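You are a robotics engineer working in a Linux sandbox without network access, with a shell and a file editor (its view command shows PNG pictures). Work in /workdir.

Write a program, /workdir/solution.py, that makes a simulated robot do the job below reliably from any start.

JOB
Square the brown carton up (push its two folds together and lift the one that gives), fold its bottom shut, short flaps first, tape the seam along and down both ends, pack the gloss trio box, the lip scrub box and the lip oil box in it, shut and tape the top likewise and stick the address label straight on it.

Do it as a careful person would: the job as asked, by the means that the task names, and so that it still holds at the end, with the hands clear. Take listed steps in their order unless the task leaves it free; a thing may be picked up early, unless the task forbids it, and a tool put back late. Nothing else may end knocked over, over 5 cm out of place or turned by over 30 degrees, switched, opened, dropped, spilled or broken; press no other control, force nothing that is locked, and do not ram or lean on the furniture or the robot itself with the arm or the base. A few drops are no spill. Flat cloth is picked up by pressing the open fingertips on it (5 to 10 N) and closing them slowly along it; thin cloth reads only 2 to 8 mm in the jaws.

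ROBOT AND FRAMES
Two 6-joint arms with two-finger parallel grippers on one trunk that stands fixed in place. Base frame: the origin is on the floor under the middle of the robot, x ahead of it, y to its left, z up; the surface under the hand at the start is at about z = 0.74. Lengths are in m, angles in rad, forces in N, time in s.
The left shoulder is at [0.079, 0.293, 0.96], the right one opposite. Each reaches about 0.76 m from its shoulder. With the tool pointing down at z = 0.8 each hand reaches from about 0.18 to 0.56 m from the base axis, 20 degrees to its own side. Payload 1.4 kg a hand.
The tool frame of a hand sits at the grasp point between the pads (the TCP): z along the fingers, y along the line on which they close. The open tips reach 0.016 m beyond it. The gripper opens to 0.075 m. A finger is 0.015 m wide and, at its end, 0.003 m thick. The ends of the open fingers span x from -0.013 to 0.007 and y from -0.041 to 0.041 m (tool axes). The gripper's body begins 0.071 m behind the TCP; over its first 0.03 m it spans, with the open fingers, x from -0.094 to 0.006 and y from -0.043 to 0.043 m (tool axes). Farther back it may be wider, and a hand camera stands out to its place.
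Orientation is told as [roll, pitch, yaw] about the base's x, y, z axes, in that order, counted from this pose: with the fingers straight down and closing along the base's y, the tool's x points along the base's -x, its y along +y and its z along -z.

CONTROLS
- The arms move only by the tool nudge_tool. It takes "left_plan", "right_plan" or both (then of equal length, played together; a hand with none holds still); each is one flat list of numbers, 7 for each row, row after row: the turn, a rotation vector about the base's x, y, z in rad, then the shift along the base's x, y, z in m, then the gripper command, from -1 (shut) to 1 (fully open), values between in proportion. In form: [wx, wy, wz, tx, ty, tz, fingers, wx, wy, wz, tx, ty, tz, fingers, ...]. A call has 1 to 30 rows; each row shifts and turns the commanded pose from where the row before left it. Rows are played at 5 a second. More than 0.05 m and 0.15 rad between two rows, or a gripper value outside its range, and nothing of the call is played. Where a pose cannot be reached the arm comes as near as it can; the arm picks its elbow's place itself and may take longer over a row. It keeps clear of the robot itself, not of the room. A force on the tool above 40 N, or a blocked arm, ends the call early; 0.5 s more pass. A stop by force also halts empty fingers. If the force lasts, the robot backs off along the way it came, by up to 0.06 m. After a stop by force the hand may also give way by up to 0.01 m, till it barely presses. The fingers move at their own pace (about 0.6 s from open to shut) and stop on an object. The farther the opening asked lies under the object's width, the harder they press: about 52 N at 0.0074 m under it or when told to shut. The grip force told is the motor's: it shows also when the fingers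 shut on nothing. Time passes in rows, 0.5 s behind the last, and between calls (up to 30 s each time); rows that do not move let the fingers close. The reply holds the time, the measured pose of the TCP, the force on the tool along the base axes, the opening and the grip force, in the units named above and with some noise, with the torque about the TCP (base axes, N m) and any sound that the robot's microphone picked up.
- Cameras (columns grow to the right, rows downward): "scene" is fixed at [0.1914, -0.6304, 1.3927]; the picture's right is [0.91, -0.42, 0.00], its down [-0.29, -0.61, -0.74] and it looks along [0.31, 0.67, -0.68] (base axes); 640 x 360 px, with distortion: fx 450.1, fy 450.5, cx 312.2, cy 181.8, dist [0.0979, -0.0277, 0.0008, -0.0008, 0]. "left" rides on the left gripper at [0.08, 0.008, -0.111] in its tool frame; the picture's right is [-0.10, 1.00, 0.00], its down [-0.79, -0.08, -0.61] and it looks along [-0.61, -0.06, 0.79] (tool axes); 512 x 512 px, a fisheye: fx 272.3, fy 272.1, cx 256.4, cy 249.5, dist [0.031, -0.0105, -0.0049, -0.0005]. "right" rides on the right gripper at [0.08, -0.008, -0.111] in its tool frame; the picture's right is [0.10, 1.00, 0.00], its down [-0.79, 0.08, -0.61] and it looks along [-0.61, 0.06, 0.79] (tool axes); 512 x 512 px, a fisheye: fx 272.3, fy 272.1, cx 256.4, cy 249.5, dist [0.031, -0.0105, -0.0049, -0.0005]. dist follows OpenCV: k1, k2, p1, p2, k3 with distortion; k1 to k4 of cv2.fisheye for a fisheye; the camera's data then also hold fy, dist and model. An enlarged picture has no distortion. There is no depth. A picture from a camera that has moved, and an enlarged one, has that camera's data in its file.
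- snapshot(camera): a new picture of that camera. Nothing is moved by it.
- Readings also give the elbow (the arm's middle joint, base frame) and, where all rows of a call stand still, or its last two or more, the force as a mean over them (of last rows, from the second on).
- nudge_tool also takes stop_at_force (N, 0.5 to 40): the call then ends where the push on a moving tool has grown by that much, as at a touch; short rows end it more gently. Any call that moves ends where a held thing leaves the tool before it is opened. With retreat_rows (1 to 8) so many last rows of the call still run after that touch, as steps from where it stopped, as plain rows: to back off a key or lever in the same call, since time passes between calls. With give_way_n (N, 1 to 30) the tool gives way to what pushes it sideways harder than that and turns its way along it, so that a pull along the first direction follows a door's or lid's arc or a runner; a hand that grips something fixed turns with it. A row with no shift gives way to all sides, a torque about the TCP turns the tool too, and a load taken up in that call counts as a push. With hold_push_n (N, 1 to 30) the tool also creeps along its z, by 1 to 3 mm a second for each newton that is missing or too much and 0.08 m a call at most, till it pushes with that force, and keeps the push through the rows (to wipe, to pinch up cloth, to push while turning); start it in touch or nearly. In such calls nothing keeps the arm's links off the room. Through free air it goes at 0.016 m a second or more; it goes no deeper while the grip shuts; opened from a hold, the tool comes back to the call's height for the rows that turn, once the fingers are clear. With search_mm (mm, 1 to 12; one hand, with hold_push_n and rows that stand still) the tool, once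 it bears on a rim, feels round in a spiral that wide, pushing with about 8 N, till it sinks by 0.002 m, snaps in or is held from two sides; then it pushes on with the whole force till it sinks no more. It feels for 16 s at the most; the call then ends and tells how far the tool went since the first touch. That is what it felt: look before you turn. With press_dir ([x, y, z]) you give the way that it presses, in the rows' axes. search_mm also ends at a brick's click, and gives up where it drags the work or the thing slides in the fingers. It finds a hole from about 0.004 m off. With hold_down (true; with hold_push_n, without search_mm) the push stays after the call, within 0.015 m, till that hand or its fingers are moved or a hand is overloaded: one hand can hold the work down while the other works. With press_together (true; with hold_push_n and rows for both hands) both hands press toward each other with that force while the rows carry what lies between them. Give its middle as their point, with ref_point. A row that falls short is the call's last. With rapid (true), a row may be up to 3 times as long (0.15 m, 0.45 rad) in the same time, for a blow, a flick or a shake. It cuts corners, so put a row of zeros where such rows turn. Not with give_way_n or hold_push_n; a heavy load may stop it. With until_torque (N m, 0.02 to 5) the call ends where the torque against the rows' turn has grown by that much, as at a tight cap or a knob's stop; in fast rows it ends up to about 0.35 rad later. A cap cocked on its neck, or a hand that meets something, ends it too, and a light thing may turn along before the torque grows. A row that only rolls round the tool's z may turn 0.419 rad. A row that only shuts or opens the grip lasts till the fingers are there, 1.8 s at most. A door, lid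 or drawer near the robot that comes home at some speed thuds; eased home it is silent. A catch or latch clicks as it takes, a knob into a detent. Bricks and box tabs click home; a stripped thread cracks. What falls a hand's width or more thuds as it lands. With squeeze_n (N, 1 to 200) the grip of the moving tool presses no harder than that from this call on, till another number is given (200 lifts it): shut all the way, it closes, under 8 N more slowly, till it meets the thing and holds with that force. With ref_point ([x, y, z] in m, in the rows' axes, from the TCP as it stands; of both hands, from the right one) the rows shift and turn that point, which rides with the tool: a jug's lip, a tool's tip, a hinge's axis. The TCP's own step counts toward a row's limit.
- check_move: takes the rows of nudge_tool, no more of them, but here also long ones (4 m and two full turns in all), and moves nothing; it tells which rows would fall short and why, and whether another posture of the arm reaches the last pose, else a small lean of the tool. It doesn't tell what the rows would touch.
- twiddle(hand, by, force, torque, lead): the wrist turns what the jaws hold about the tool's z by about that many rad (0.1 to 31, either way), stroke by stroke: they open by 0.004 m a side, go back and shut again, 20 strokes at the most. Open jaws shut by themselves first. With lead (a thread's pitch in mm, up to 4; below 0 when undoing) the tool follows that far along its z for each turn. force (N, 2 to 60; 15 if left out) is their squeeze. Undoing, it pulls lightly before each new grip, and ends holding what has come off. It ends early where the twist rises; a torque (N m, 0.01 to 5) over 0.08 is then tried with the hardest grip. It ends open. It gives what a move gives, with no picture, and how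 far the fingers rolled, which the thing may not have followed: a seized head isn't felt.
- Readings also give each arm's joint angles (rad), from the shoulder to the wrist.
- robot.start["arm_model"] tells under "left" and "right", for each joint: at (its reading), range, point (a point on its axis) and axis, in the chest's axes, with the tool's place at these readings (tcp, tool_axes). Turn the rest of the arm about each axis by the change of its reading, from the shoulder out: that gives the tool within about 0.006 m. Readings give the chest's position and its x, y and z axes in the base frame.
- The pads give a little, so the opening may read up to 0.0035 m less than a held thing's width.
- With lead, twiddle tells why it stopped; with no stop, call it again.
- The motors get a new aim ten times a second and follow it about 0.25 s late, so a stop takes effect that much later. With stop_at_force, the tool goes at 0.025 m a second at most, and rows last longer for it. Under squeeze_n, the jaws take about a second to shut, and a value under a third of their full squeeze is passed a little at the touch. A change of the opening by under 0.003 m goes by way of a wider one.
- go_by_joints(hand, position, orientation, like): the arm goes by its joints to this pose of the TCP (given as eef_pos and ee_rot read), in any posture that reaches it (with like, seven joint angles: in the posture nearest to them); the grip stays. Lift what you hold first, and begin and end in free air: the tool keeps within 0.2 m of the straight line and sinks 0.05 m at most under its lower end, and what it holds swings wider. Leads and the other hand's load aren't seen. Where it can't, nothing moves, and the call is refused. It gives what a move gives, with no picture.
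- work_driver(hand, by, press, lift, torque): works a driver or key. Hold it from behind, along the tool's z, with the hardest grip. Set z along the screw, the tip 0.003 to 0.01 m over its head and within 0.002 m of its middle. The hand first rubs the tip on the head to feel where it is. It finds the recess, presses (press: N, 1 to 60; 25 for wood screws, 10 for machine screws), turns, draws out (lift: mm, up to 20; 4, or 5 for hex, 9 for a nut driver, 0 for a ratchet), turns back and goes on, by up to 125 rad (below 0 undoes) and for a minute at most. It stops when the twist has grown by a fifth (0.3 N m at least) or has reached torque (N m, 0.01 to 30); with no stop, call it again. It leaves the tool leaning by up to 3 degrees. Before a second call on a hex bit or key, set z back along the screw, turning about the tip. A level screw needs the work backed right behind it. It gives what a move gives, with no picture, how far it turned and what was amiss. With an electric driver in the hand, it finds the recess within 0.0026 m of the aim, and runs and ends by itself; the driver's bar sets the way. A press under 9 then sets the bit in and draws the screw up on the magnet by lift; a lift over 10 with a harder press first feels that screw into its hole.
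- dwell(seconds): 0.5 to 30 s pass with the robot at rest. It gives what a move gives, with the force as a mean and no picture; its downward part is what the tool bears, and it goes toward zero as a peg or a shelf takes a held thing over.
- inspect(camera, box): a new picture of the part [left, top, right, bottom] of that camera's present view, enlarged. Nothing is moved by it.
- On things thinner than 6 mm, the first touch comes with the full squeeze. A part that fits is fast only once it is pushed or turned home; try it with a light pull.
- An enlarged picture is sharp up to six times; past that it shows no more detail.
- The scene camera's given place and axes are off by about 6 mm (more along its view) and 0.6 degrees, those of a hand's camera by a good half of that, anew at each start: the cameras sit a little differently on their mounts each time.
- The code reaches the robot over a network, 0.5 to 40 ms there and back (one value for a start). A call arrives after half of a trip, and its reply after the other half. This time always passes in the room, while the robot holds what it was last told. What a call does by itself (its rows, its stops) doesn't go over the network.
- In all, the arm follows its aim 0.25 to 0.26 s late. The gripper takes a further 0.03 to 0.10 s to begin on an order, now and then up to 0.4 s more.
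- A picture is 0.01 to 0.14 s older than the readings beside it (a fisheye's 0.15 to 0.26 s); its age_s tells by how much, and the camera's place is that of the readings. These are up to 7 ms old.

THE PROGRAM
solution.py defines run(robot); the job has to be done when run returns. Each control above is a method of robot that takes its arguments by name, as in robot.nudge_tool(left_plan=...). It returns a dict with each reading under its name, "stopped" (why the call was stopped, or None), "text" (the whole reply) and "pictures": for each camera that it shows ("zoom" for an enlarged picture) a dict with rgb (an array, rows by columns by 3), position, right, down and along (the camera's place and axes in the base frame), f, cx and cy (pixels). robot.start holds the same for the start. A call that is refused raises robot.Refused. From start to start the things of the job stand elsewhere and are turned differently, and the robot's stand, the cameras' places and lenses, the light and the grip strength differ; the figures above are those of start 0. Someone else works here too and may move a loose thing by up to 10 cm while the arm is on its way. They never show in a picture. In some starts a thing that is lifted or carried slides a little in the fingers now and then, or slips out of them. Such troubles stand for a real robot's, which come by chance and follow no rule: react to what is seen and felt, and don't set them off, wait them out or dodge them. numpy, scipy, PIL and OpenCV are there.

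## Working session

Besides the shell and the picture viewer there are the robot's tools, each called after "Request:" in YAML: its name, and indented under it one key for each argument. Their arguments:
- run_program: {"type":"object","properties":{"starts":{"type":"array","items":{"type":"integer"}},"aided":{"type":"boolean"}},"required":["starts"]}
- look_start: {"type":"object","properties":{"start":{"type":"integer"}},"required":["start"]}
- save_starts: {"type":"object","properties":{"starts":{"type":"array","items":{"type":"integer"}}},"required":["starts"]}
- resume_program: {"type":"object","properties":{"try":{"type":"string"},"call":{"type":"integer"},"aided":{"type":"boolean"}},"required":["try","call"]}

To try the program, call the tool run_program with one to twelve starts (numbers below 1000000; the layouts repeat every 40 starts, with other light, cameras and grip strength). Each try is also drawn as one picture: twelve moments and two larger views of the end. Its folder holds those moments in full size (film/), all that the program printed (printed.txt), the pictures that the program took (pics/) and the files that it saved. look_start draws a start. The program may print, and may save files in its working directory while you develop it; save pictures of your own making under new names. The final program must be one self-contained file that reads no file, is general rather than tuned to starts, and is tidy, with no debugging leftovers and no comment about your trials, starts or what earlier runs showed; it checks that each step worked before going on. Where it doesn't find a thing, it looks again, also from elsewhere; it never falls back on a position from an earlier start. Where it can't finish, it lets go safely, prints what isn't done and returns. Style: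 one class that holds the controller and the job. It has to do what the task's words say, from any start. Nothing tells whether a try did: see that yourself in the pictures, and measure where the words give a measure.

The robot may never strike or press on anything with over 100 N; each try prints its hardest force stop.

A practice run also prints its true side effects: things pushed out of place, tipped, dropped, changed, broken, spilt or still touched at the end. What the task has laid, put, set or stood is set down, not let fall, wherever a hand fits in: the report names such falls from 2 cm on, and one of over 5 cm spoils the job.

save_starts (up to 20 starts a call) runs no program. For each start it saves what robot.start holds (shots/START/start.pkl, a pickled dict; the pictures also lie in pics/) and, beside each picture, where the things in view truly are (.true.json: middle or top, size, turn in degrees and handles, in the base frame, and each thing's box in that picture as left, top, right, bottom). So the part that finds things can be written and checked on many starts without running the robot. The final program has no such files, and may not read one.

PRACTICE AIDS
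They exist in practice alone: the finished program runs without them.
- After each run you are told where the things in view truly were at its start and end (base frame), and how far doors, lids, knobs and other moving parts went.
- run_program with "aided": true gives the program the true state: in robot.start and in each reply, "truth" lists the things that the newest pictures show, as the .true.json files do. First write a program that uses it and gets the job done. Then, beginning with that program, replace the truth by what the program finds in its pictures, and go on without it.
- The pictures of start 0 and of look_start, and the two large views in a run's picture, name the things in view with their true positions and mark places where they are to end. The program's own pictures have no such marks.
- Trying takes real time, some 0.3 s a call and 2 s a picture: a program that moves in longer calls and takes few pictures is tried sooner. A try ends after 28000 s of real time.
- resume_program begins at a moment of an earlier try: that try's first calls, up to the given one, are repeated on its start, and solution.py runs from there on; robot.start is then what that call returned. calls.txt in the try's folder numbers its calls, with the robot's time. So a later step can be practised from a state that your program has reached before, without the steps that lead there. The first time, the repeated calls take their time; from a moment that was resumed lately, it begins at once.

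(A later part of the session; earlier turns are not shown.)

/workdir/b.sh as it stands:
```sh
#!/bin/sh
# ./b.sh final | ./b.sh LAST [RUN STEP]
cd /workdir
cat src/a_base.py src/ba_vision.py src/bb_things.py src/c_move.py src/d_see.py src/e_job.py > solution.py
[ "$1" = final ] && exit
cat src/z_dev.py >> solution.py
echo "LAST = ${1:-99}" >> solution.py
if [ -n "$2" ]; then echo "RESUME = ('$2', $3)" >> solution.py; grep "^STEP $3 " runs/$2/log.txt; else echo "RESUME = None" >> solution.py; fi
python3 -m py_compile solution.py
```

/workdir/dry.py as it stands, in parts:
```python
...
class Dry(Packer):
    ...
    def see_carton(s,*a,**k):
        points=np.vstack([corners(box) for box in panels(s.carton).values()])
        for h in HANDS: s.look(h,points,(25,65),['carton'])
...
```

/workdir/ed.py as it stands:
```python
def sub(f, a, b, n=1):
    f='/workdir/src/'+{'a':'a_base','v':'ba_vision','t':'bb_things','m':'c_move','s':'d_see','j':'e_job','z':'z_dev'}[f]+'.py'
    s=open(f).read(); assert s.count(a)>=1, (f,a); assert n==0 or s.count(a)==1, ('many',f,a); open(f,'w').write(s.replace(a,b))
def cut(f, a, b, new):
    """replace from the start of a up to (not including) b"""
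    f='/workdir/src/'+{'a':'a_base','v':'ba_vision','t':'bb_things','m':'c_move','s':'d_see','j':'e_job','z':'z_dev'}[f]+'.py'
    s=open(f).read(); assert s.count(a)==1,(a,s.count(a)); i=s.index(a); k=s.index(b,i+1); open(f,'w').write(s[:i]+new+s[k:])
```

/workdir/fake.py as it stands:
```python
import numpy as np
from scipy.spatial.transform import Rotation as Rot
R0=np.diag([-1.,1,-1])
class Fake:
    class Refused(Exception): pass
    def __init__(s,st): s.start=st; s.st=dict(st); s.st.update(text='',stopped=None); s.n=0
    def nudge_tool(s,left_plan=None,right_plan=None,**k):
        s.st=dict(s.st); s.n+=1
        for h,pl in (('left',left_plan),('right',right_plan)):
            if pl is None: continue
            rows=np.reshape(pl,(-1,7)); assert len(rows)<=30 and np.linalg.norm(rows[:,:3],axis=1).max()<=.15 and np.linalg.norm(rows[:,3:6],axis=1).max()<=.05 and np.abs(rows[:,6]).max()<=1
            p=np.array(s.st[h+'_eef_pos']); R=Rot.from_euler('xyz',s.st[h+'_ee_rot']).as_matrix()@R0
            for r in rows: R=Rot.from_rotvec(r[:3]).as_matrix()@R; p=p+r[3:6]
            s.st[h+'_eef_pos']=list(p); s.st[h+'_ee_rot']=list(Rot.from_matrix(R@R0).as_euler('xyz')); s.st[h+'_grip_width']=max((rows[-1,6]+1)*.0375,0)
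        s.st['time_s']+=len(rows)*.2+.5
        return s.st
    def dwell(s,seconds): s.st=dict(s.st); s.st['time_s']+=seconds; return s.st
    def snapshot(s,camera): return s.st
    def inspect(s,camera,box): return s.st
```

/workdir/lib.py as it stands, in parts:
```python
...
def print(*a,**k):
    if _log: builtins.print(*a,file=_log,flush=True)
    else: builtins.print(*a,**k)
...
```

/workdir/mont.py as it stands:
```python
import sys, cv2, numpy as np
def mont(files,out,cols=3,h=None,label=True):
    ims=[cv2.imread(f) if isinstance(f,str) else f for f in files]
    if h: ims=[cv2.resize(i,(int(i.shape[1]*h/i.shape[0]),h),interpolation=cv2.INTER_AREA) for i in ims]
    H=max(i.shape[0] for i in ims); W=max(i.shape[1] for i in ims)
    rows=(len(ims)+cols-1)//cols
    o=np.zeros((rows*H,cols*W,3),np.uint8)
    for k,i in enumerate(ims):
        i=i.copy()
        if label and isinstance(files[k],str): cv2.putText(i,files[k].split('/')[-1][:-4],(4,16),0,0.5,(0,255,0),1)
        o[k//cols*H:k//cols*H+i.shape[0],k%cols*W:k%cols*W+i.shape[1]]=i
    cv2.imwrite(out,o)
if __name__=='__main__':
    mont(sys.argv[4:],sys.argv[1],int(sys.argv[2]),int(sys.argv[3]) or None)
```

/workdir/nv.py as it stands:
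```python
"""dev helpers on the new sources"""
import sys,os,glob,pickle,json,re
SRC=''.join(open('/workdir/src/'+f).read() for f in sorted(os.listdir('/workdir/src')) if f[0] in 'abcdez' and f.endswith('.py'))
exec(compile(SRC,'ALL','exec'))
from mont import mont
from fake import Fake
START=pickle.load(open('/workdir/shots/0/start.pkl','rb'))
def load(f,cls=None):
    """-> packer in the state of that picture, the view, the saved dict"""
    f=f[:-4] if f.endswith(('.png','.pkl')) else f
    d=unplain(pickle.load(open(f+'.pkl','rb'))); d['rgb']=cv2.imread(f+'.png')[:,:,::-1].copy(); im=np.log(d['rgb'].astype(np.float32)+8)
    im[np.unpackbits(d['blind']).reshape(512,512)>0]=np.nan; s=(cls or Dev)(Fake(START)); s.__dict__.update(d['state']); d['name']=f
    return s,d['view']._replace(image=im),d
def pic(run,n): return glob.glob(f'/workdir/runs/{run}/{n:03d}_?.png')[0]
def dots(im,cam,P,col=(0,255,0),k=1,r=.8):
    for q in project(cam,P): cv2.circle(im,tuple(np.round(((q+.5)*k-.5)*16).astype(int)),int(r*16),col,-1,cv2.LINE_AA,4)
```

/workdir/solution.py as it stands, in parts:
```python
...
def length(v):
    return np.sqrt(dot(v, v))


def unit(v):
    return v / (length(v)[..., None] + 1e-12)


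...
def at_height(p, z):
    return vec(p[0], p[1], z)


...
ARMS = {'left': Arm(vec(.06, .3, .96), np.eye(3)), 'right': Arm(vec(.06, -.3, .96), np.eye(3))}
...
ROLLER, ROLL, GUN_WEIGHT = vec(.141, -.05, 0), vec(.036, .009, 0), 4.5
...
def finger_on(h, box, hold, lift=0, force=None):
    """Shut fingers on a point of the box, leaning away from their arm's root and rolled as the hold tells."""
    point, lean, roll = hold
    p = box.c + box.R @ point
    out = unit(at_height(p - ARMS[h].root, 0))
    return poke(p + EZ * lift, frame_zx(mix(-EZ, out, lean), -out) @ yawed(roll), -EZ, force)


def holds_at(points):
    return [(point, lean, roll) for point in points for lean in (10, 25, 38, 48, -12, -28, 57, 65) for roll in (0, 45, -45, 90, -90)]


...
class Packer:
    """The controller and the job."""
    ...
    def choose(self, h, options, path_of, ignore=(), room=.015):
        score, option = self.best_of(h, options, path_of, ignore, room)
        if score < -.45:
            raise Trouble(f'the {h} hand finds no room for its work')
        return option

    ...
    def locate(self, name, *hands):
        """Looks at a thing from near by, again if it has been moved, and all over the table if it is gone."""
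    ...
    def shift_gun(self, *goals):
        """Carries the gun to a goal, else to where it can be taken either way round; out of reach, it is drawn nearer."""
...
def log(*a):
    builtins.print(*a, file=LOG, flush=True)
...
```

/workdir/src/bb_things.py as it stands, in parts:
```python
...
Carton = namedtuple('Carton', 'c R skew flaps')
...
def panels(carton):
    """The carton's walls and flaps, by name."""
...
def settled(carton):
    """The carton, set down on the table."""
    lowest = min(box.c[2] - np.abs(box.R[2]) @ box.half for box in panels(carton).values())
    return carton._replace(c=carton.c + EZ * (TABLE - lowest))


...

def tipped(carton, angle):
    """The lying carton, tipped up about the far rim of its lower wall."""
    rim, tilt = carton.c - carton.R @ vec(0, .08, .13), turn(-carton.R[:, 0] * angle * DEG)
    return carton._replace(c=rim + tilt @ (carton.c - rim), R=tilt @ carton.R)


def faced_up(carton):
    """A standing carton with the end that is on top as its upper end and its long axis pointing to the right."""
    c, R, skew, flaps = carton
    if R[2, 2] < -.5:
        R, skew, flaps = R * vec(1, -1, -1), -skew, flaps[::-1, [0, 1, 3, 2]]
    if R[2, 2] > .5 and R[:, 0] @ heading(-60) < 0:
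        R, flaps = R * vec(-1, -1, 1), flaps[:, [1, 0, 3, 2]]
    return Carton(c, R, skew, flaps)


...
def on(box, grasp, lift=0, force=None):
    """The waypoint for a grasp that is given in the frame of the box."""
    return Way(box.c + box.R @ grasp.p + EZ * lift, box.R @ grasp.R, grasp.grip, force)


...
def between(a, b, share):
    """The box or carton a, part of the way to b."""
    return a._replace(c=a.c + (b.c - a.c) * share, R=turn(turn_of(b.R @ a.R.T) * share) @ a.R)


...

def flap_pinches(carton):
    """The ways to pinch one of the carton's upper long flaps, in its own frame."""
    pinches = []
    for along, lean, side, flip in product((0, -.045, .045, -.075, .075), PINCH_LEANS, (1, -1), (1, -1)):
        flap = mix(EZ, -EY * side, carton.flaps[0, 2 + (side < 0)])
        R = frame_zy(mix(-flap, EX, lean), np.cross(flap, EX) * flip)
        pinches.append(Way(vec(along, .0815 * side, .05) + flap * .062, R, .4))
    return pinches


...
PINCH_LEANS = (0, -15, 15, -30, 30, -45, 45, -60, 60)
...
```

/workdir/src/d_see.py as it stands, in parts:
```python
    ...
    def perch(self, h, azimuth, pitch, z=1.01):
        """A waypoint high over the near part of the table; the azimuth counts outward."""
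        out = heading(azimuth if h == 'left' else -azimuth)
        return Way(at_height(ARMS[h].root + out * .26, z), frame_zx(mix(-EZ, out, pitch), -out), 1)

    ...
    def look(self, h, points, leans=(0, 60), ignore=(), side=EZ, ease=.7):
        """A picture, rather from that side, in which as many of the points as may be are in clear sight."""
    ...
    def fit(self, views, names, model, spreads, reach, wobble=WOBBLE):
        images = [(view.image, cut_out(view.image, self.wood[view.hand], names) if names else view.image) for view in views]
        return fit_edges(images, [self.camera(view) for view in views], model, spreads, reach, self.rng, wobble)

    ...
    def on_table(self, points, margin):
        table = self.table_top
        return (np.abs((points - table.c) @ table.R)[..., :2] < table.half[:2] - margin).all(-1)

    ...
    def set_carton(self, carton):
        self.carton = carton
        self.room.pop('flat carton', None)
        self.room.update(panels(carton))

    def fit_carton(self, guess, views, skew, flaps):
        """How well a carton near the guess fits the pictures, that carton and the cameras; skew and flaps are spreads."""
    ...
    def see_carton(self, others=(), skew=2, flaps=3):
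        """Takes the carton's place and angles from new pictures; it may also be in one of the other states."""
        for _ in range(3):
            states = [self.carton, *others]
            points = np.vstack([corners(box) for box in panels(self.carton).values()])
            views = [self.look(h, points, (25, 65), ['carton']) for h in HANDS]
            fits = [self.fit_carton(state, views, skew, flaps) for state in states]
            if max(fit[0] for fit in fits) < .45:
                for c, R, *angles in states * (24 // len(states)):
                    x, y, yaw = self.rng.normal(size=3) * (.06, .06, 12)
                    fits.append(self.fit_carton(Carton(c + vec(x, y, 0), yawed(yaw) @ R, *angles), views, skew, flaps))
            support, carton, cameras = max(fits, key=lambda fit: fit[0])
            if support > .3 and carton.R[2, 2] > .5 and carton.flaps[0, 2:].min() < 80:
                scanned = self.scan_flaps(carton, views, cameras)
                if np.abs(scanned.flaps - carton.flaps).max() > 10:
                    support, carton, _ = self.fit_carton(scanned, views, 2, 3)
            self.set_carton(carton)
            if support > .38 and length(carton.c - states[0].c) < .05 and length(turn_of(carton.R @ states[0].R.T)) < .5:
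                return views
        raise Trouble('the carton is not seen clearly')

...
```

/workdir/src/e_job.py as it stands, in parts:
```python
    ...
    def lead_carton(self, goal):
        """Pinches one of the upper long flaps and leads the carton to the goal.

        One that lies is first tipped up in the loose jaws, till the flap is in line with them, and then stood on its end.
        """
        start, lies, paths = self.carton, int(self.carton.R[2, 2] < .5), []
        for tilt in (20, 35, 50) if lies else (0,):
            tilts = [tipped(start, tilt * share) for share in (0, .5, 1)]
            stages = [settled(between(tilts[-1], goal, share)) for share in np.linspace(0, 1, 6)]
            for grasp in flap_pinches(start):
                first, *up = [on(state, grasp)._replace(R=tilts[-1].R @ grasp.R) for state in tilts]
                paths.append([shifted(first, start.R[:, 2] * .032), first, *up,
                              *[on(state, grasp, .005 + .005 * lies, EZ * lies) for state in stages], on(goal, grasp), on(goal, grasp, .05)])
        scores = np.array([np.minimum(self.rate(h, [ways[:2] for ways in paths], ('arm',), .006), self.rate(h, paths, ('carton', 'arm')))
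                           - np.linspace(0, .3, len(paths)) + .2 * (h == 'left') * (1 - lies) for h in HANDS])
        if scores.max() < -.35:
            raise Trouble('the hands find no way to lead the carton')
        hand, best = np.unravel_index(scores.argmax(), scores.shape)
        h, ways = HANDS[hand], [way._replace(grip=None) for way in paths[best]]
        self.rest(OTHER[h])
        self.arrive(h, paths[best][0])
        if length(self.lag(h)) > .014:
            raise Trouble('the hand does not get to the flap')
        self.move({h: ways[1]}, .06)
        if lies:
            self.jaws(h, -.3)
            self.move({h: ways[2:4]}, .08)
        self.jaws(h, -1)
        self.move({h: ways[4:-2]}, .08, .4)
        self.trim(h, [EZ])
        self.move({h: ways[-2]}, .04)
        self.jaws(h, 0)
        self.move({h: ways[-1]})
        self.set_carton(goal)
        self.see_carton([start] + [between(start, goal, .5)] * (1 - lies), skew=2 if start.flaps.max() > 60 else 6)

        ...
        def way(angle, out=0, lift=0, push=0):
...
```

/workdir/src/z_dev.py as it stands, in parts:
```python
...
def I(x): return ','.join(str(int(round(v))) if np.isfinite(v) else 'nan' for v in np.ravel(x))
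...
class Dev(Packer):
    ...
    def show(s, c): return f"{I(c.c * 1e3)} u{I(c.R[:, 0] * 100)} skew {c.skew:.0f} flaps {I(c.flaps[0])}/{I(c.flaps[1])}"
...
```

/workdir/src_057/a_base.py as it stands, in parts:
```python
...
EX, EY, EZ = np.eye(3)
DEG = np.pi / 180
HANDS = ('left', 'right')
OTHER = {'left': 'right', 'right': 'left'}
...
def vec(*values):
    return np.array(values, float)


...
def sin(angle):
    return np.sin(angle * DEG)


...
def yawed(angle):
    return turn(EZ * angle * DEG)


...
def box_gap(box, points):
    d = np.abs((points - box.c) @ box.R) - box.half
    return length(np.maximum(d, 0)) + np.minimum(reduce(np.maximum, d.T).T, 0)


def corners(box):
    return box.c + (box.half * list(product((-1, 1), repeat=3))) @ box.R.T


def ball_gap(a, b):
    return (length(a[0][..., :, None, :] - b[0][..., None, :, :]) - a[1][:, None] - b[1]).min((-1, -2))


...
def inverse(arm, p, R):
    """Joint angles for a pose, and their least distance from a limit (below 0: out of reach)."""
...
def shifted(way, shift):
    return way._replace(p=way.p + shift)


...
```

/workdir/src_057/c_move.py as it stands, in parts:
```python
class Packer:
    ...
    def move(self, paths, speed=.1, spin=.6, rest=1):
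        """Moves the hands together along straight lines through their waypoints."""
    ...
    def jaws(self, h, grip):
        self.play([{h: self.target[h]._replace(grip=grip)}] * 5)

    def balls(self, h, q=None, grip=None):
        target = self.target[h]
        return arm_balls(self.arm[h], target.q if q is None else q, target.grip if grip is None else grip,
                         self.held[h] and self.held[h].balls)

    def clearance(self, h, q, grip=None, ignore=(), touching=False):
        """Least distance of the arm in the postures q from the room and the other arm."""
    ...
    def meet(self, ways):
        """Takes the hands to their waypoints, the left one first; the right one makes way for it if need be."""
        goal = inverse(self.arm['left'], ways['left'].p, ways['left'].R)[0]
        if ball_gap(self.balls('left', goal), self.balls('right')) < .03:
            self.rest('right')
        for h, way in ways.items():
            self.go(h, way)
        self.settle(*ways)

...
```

View /workdir/v/m.png

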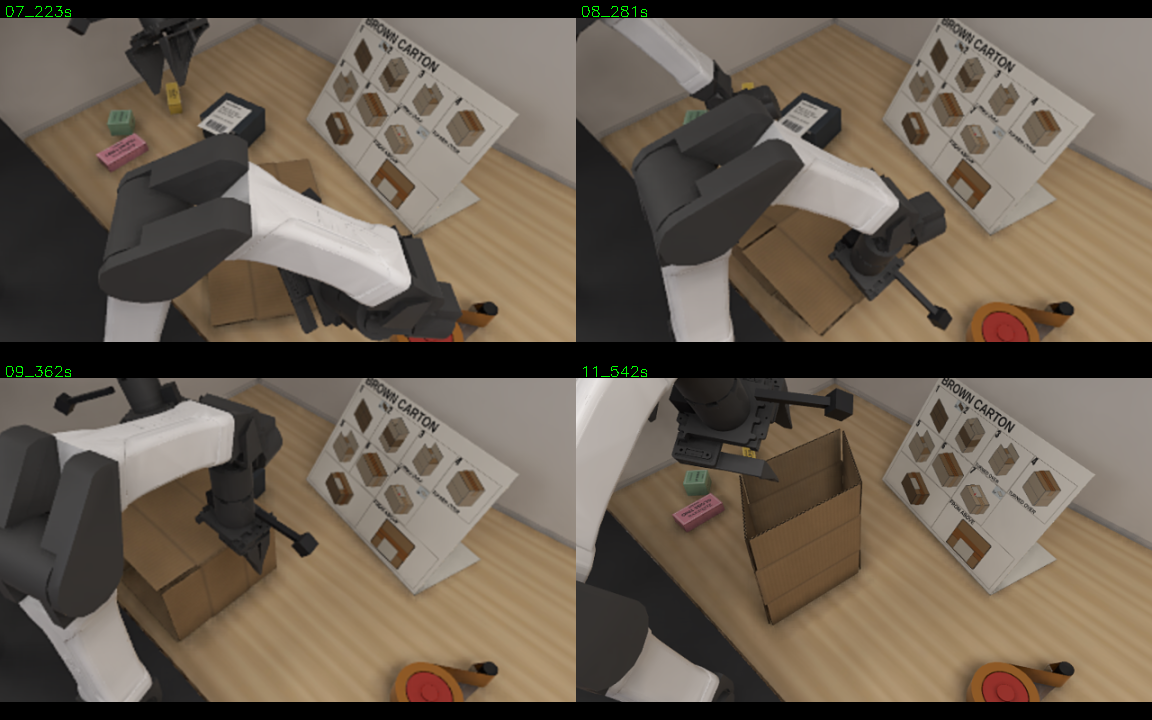

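```bash
cd /workdir; cat > t55.py <<'E'
from nv import *
f=sorted(glob.glob('runs/058_start252/0*_?.png')); 
for g in f[-8:]:
    s,view,d=load(g); print(g[-9:],s.show(s.carton),[I(s.target[h].q/DEG) for h in HANDS])
s.target['left']=s.target['left']._replace(q=vec(-6,-9,106,67,89,-3)*DEG)
h='right'; q0=s.target[h].q; w=s.perch(h,25,15); q1=inverse(s.arm[h],w.p,w.R)[0]; q=q0+(q1-q0)*np.linspace(0,1,9)[:,None]
print(I(s.clearance(h,q,1)*1e3)); c,r=s.balls(h,q,1)
for n,b in s.room.items():
    g=(box_gap(b,c)-r).min(-1)
    if g.min()<.03: print(n,I(g*1e3))
E
python3 t55.py
```

```text
039_r.png 349,-93,824 u0,-100,0 skew 0 flaps 0,0,0,0/0,0,0,0 ['-42,25,65,74,105,-2', '24,-22,114,65,77,-104']
040_l.png 360,-110,870 u0,-100,0 skew -2 flaps -1,0,1,0/0,0,0,0 ['-41,11,84,56,108,-12', '15,26,65,74,48,-69']
041_r.png 360,-110,870 u0,-100,0 skew -2 flaps -1,0,1,0/0,0,0,0 ['-41,11,84,56,108,-12', '29,-15,99,74,84,-92']
042_l.png 148,-168,870 u-9,-100,0 skew -4 flaps 1,1,1,-1/0,0,0,0 ['-30,28,97,71,153,-58', '29,-15,99,74,84,-92']
043_l.png 148,-168,870 u-9,-100,0 skew -4 flaps 1,1,1,-1/0,0,0,0 ['-52,25,73,72,128,-11', '28,-10,79,89,83,-94']
044_l.png 148,-168,870 u-9,-100,0 skew -4 flaps 1,1,1,-1/0,0,0,0 ['-32,29,96,68,152,-57', '27,-9,78,85,83,-94']
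045_l.png 148,-168,870 u-9,-100,0 skew -4 flaps 1,1,1,-1/0,0,0,0 ['-32,24,101,63,152,-63', '27,-9,78,85,83,-94']
046_l.png 148,-168,870 u-9,-100,0 skew -4 flaps 1,1,1,-1/0,0,0,0 ['-43,16,94,64,136,-82', '27,-9,78,85,83,-94']
-29,-28,-27,-26,-25,-24,-22,-21,-19
carton upper short flap 0 -29,-28,-27,-26,-25,-24,-22,-21,-19
carton upper long flap 3 -26,-25,-24,-22,-21,-19,-18,-16,-14
```

```bash
cd /workdir; cat > p6.py <<'E'
from ed import *
cut('j','''        One that lies is first tipped up in the loose jaws''','''        scores = np.array([np.minimum(self.rate(h, [ways[:2]''','''        One that lies is stood on its end; to spare the wrist, its flap is bent up at first.
        """
        start, lies, paths = self.carton, self.carton.R[2, 2] < .5, []
        for bend in (20, 35, 50) if lies else (0,):
            stages = [(start, 0, .012 * sin(bend)), (start, bend / 2, 0), (start, bend, 0)]
            stages += [(settled(between(start, goal, share)), max(bend - 90 * share, 0), .005 + .02 * lies * min(2 * share, 1))
                       for share in np.linspace(.1, 1, 7)] + [(goal, 0, 0), (goal, 0, .05)]
            for first, half, bent, *rest in zip(*[[on(state, grasp, lift) for grasp in flap_pinches(state, angle)]
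                                                  for state, angle, lift in stages]):
                first, half = first._replace(R=bent.R), half._replace(R=bent.R)
                paths.append([shifted(first, start.R[:, 2] * .032), first, half, bent, *rest])
''')
sub('j',"""        self.move({h: ways[1]}, .06)
        if lies:
            self.jaws(h, -.3)
            self.move({h: ways[2:4]}, .08)
        self.jaws(h, -1)
        self.move({h: ways[4:-2]}, .08, .4)
""","""        self.move({h: ways[1:3]}, .06)
        self.move({h: ways[3]._replace(grip=-1)}, .04, rest=4)
        self.move({h: [way._replace(force=EZ * lies) for way in ways[4:-2]]}, .08, .4)
""")
sub('j',"self.see_carton([start] + [between(start, goal, .5)] * (1 - lies), skew=2 if start.flaps.max() > 60 else 6)","self.see_carton([start] if lies else [start, between(start, goal, .5)], skew=2 if start.flaps.max() > 60 else 6)")
sub('j',"+ .2 * (h == 'left') * (1 - lies) for","+ .2 * (h == 'left' and not lies) for")
cut('t',"def tipped(","def faced_up(","")
sub('t','''def flap_pinches(carton):
    """The ways to pinch one of the carton's upper long flaps, in its own frame."""''','''def flap_pinches(carton, bend):
    """The ways to pinch one of the carton's upper long flaps, bent outward by that much, in the carton's frame."""''')
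sub('t',"carton.flaps[0, 2 + (side < 0)])","carton.flaps[0, 2 + (side < 0)] - bend)")
sub('m',"""        goal = inverse(self.arm['left'], ways['left'].p, ways['left'].R)[0]
        if ball_gap(self.balls('left', goal), self.balls('right')) < .03:
            self.rest('right')
""","""        first, way = next(iter(ways.items()))
        if ball_gap(self.balls(first, inverse(self.arm[first], way.p, way.R)[0]), self.balls(OTHER[first])) < .03:
            self.rest(OTHER[first])
""")
sub('m','"""Takes the hands to their waypoints, the left one first; the right one makes way for it if need be."""','"""Takes the hands to their waypoints one after the other; the second makes way for the first if need be."""')
cut('s',"        for _ in range(3):\n            states = [self.carton, *others]","            support, carton, cameras = max(","""        for tries in range(4):
            states = [self.carton, *others]
            points = np.vstack([corners(box) for box in panels(self.carton).values()])
            views = [self.look(h, points, (25, 65), ['carton']) for h in HANDS]
            fits = [self.fit_carton(state, views, skew, flaps) for state in states]
            if max(fit[0] for fit in fits) < .45:
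                for c, R, *angles in states * (24 * (1 + min(tries, 1)) // len(states)):
                    x, y, yaw = self.rng.normal(size=3) * (.06, .06, 12 + 20 * tries)
                    fits.append(self.fit_carton(Carton(c + vec(x, y, 0), yawed(yaw) @ R, *angles), views, skew + 3 * tries, flaps))
""")
sub('s',"""            self.set_carton(carton)
            if support > .38""","""            if support > .36 and self.on_table(carton.c, .03):
                self.set_carton(faced_up(carton))
            if support > .38""")
E
python3 p6.py && ./b.sh 99 && grep -n 'def faced_up' -A10 src/bb_things.py | tail -3; cat > t56.py <<'E'
from nv import *
class P(Dev):
    def rest(s,h): raise StopIteration
    def rate(s,*a): r=super().rate(*a); s.rs.append(r); return r
s=P(Fake(START)); s.mount={}
opts=list(product((20,35,50),(0,-45,45,-75,75),PINCH_LEANS,(1,-1),(1,-1)))
for yaw in (-90,):
  print('yaw',yaw,' y=',*[f'{y:17.2f}' for y in np.arange(.02,-.19,-.05)])
  for x in (.32,.34,.36,.38,.41,.44):
    row=[]
    for y in np.arange(.02,-.19,-.05):
        start=settled(Carton(vec(x,y,0),yawed(yaw)@np.c_[EX,EZ,-EY],0,np.zeros((2,4)))); s.set_carton(start); s.rs=[]; t0=time.time()
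        try: s.lead_carton(settled(start._replace(c=vec(.38,-.02,0),R=yawed(-90))))
        except (StopIteration,Trouble): pass
        sc=np.array([np.minimum(*s.rs[:2]),np.minimum(*s.rs[2:])]); k,i=np.unravel_index((sc-np.linspace(0,.3,len(opts))).argmax(),sc.shape)
        row.append(f"{'lr'[k]}{sc[k,i]:5.2f}({opts[i][0]},{opts[i][1]:3},{opts[i][2]:3})")
    print(f'x={x}',*row,round(time.time()-t0,1))
E
python3 t56.py
```

```text
120-
121-
122-def stowed(carton, name, yaw=0):
yaw -90  y=              0.02             -0.03             -0.08             -0.13             -0.18
x=0.32 r 0.89(50,  0,-45) l 0.88(50,  0, 45) l 0.88(50,  0, 45) l 0.88(50,  0, 45) l 0.88(50,  0, 45) 1.7
x=0.34 r 0.89(50,  0,-45) l 0.88(50,  0, 45) l 0.92(50,  0, 60) l 0.92(50,  0, 60) l 0.92(50,  0, 60) 2.0
x=0.36 r 0.89(50,  0,-45) l 0.88(50,  0, 45) l 0.93(50,  0, 60) l 0.93(50,  0, 60) l 0.93(50,  0, 60) 1.9
x=0.38 r 0.89(50,  0,-45) l 0.88(50,  0, 45) l 1.00(50,  0, 60) l 1.00(50,  0, 60) l 1.00(50,  0, 60) 1.7
x=0.41 r 0.89(35,  0,-45) l 1.00(50,  0, 60) l 1.00(50,  0, 60) l 1.00(35,-45, 60) l 1.00(35,-45, 60) 1.7
x=0.44 r 0.89(20,  0,-45) l 0.88(20,  0, 45) l 0.88(20,  0, 45) l 0.88(20,  0, 45) l 1.00(20,-45, 60) 2.0
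```

```bash
cd /workdir; ./b.sh 99; cat > x1.py <<'E'
def far_gun(s):
    s.locate('tape gun', 'right'); s.shift_gun(); root = ARMS['right'].root
    for i in range(4):
        box = s.locate('tape gun', 'right'); d = length((box.c - root)[:2]); log('   dist', round(d, 3))
        if d > .66: break
        way = unit(at_height(box.c - root, 0) + EY * .05); goal = box._replace(c=box.c + way * min(.12, .69 - d))
        try: hold = s.choose('right', holds_at([ROLL + EZ * .025 - way @ box.R * x for x in (.027, .04)]), lambda hold: [finger_on('right', box, hold, .035), finger_on('right', box, hold), finger_on('right', goal, hold)], ('tape gun',))
        except Trouble: log('no hold'); break
        s.slide('tape gun', goal, {'right': hold}, 9)
_slide = Packer.slide
def slide(s, name, goal, holds, force):
    log('   slide', name, I(goal.c * 1e3), [(I(x[0] * 1e3), x[1:]) for x in holds.values()]); _slide(s, name, goal, holds, force)
Packer.slide = slide
_steps = Packer.steps
Packer.steps = lambda s: _steps(s)[:1] + [('far gun', lambda: far_gun(s)), ('gun back', s.put_gun_back)] + _steps(s)[1:]
LAST = 5
E
cat x1.py >> solution.py; python3 -m py_compile solution.py
```

```text
(no output)
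```

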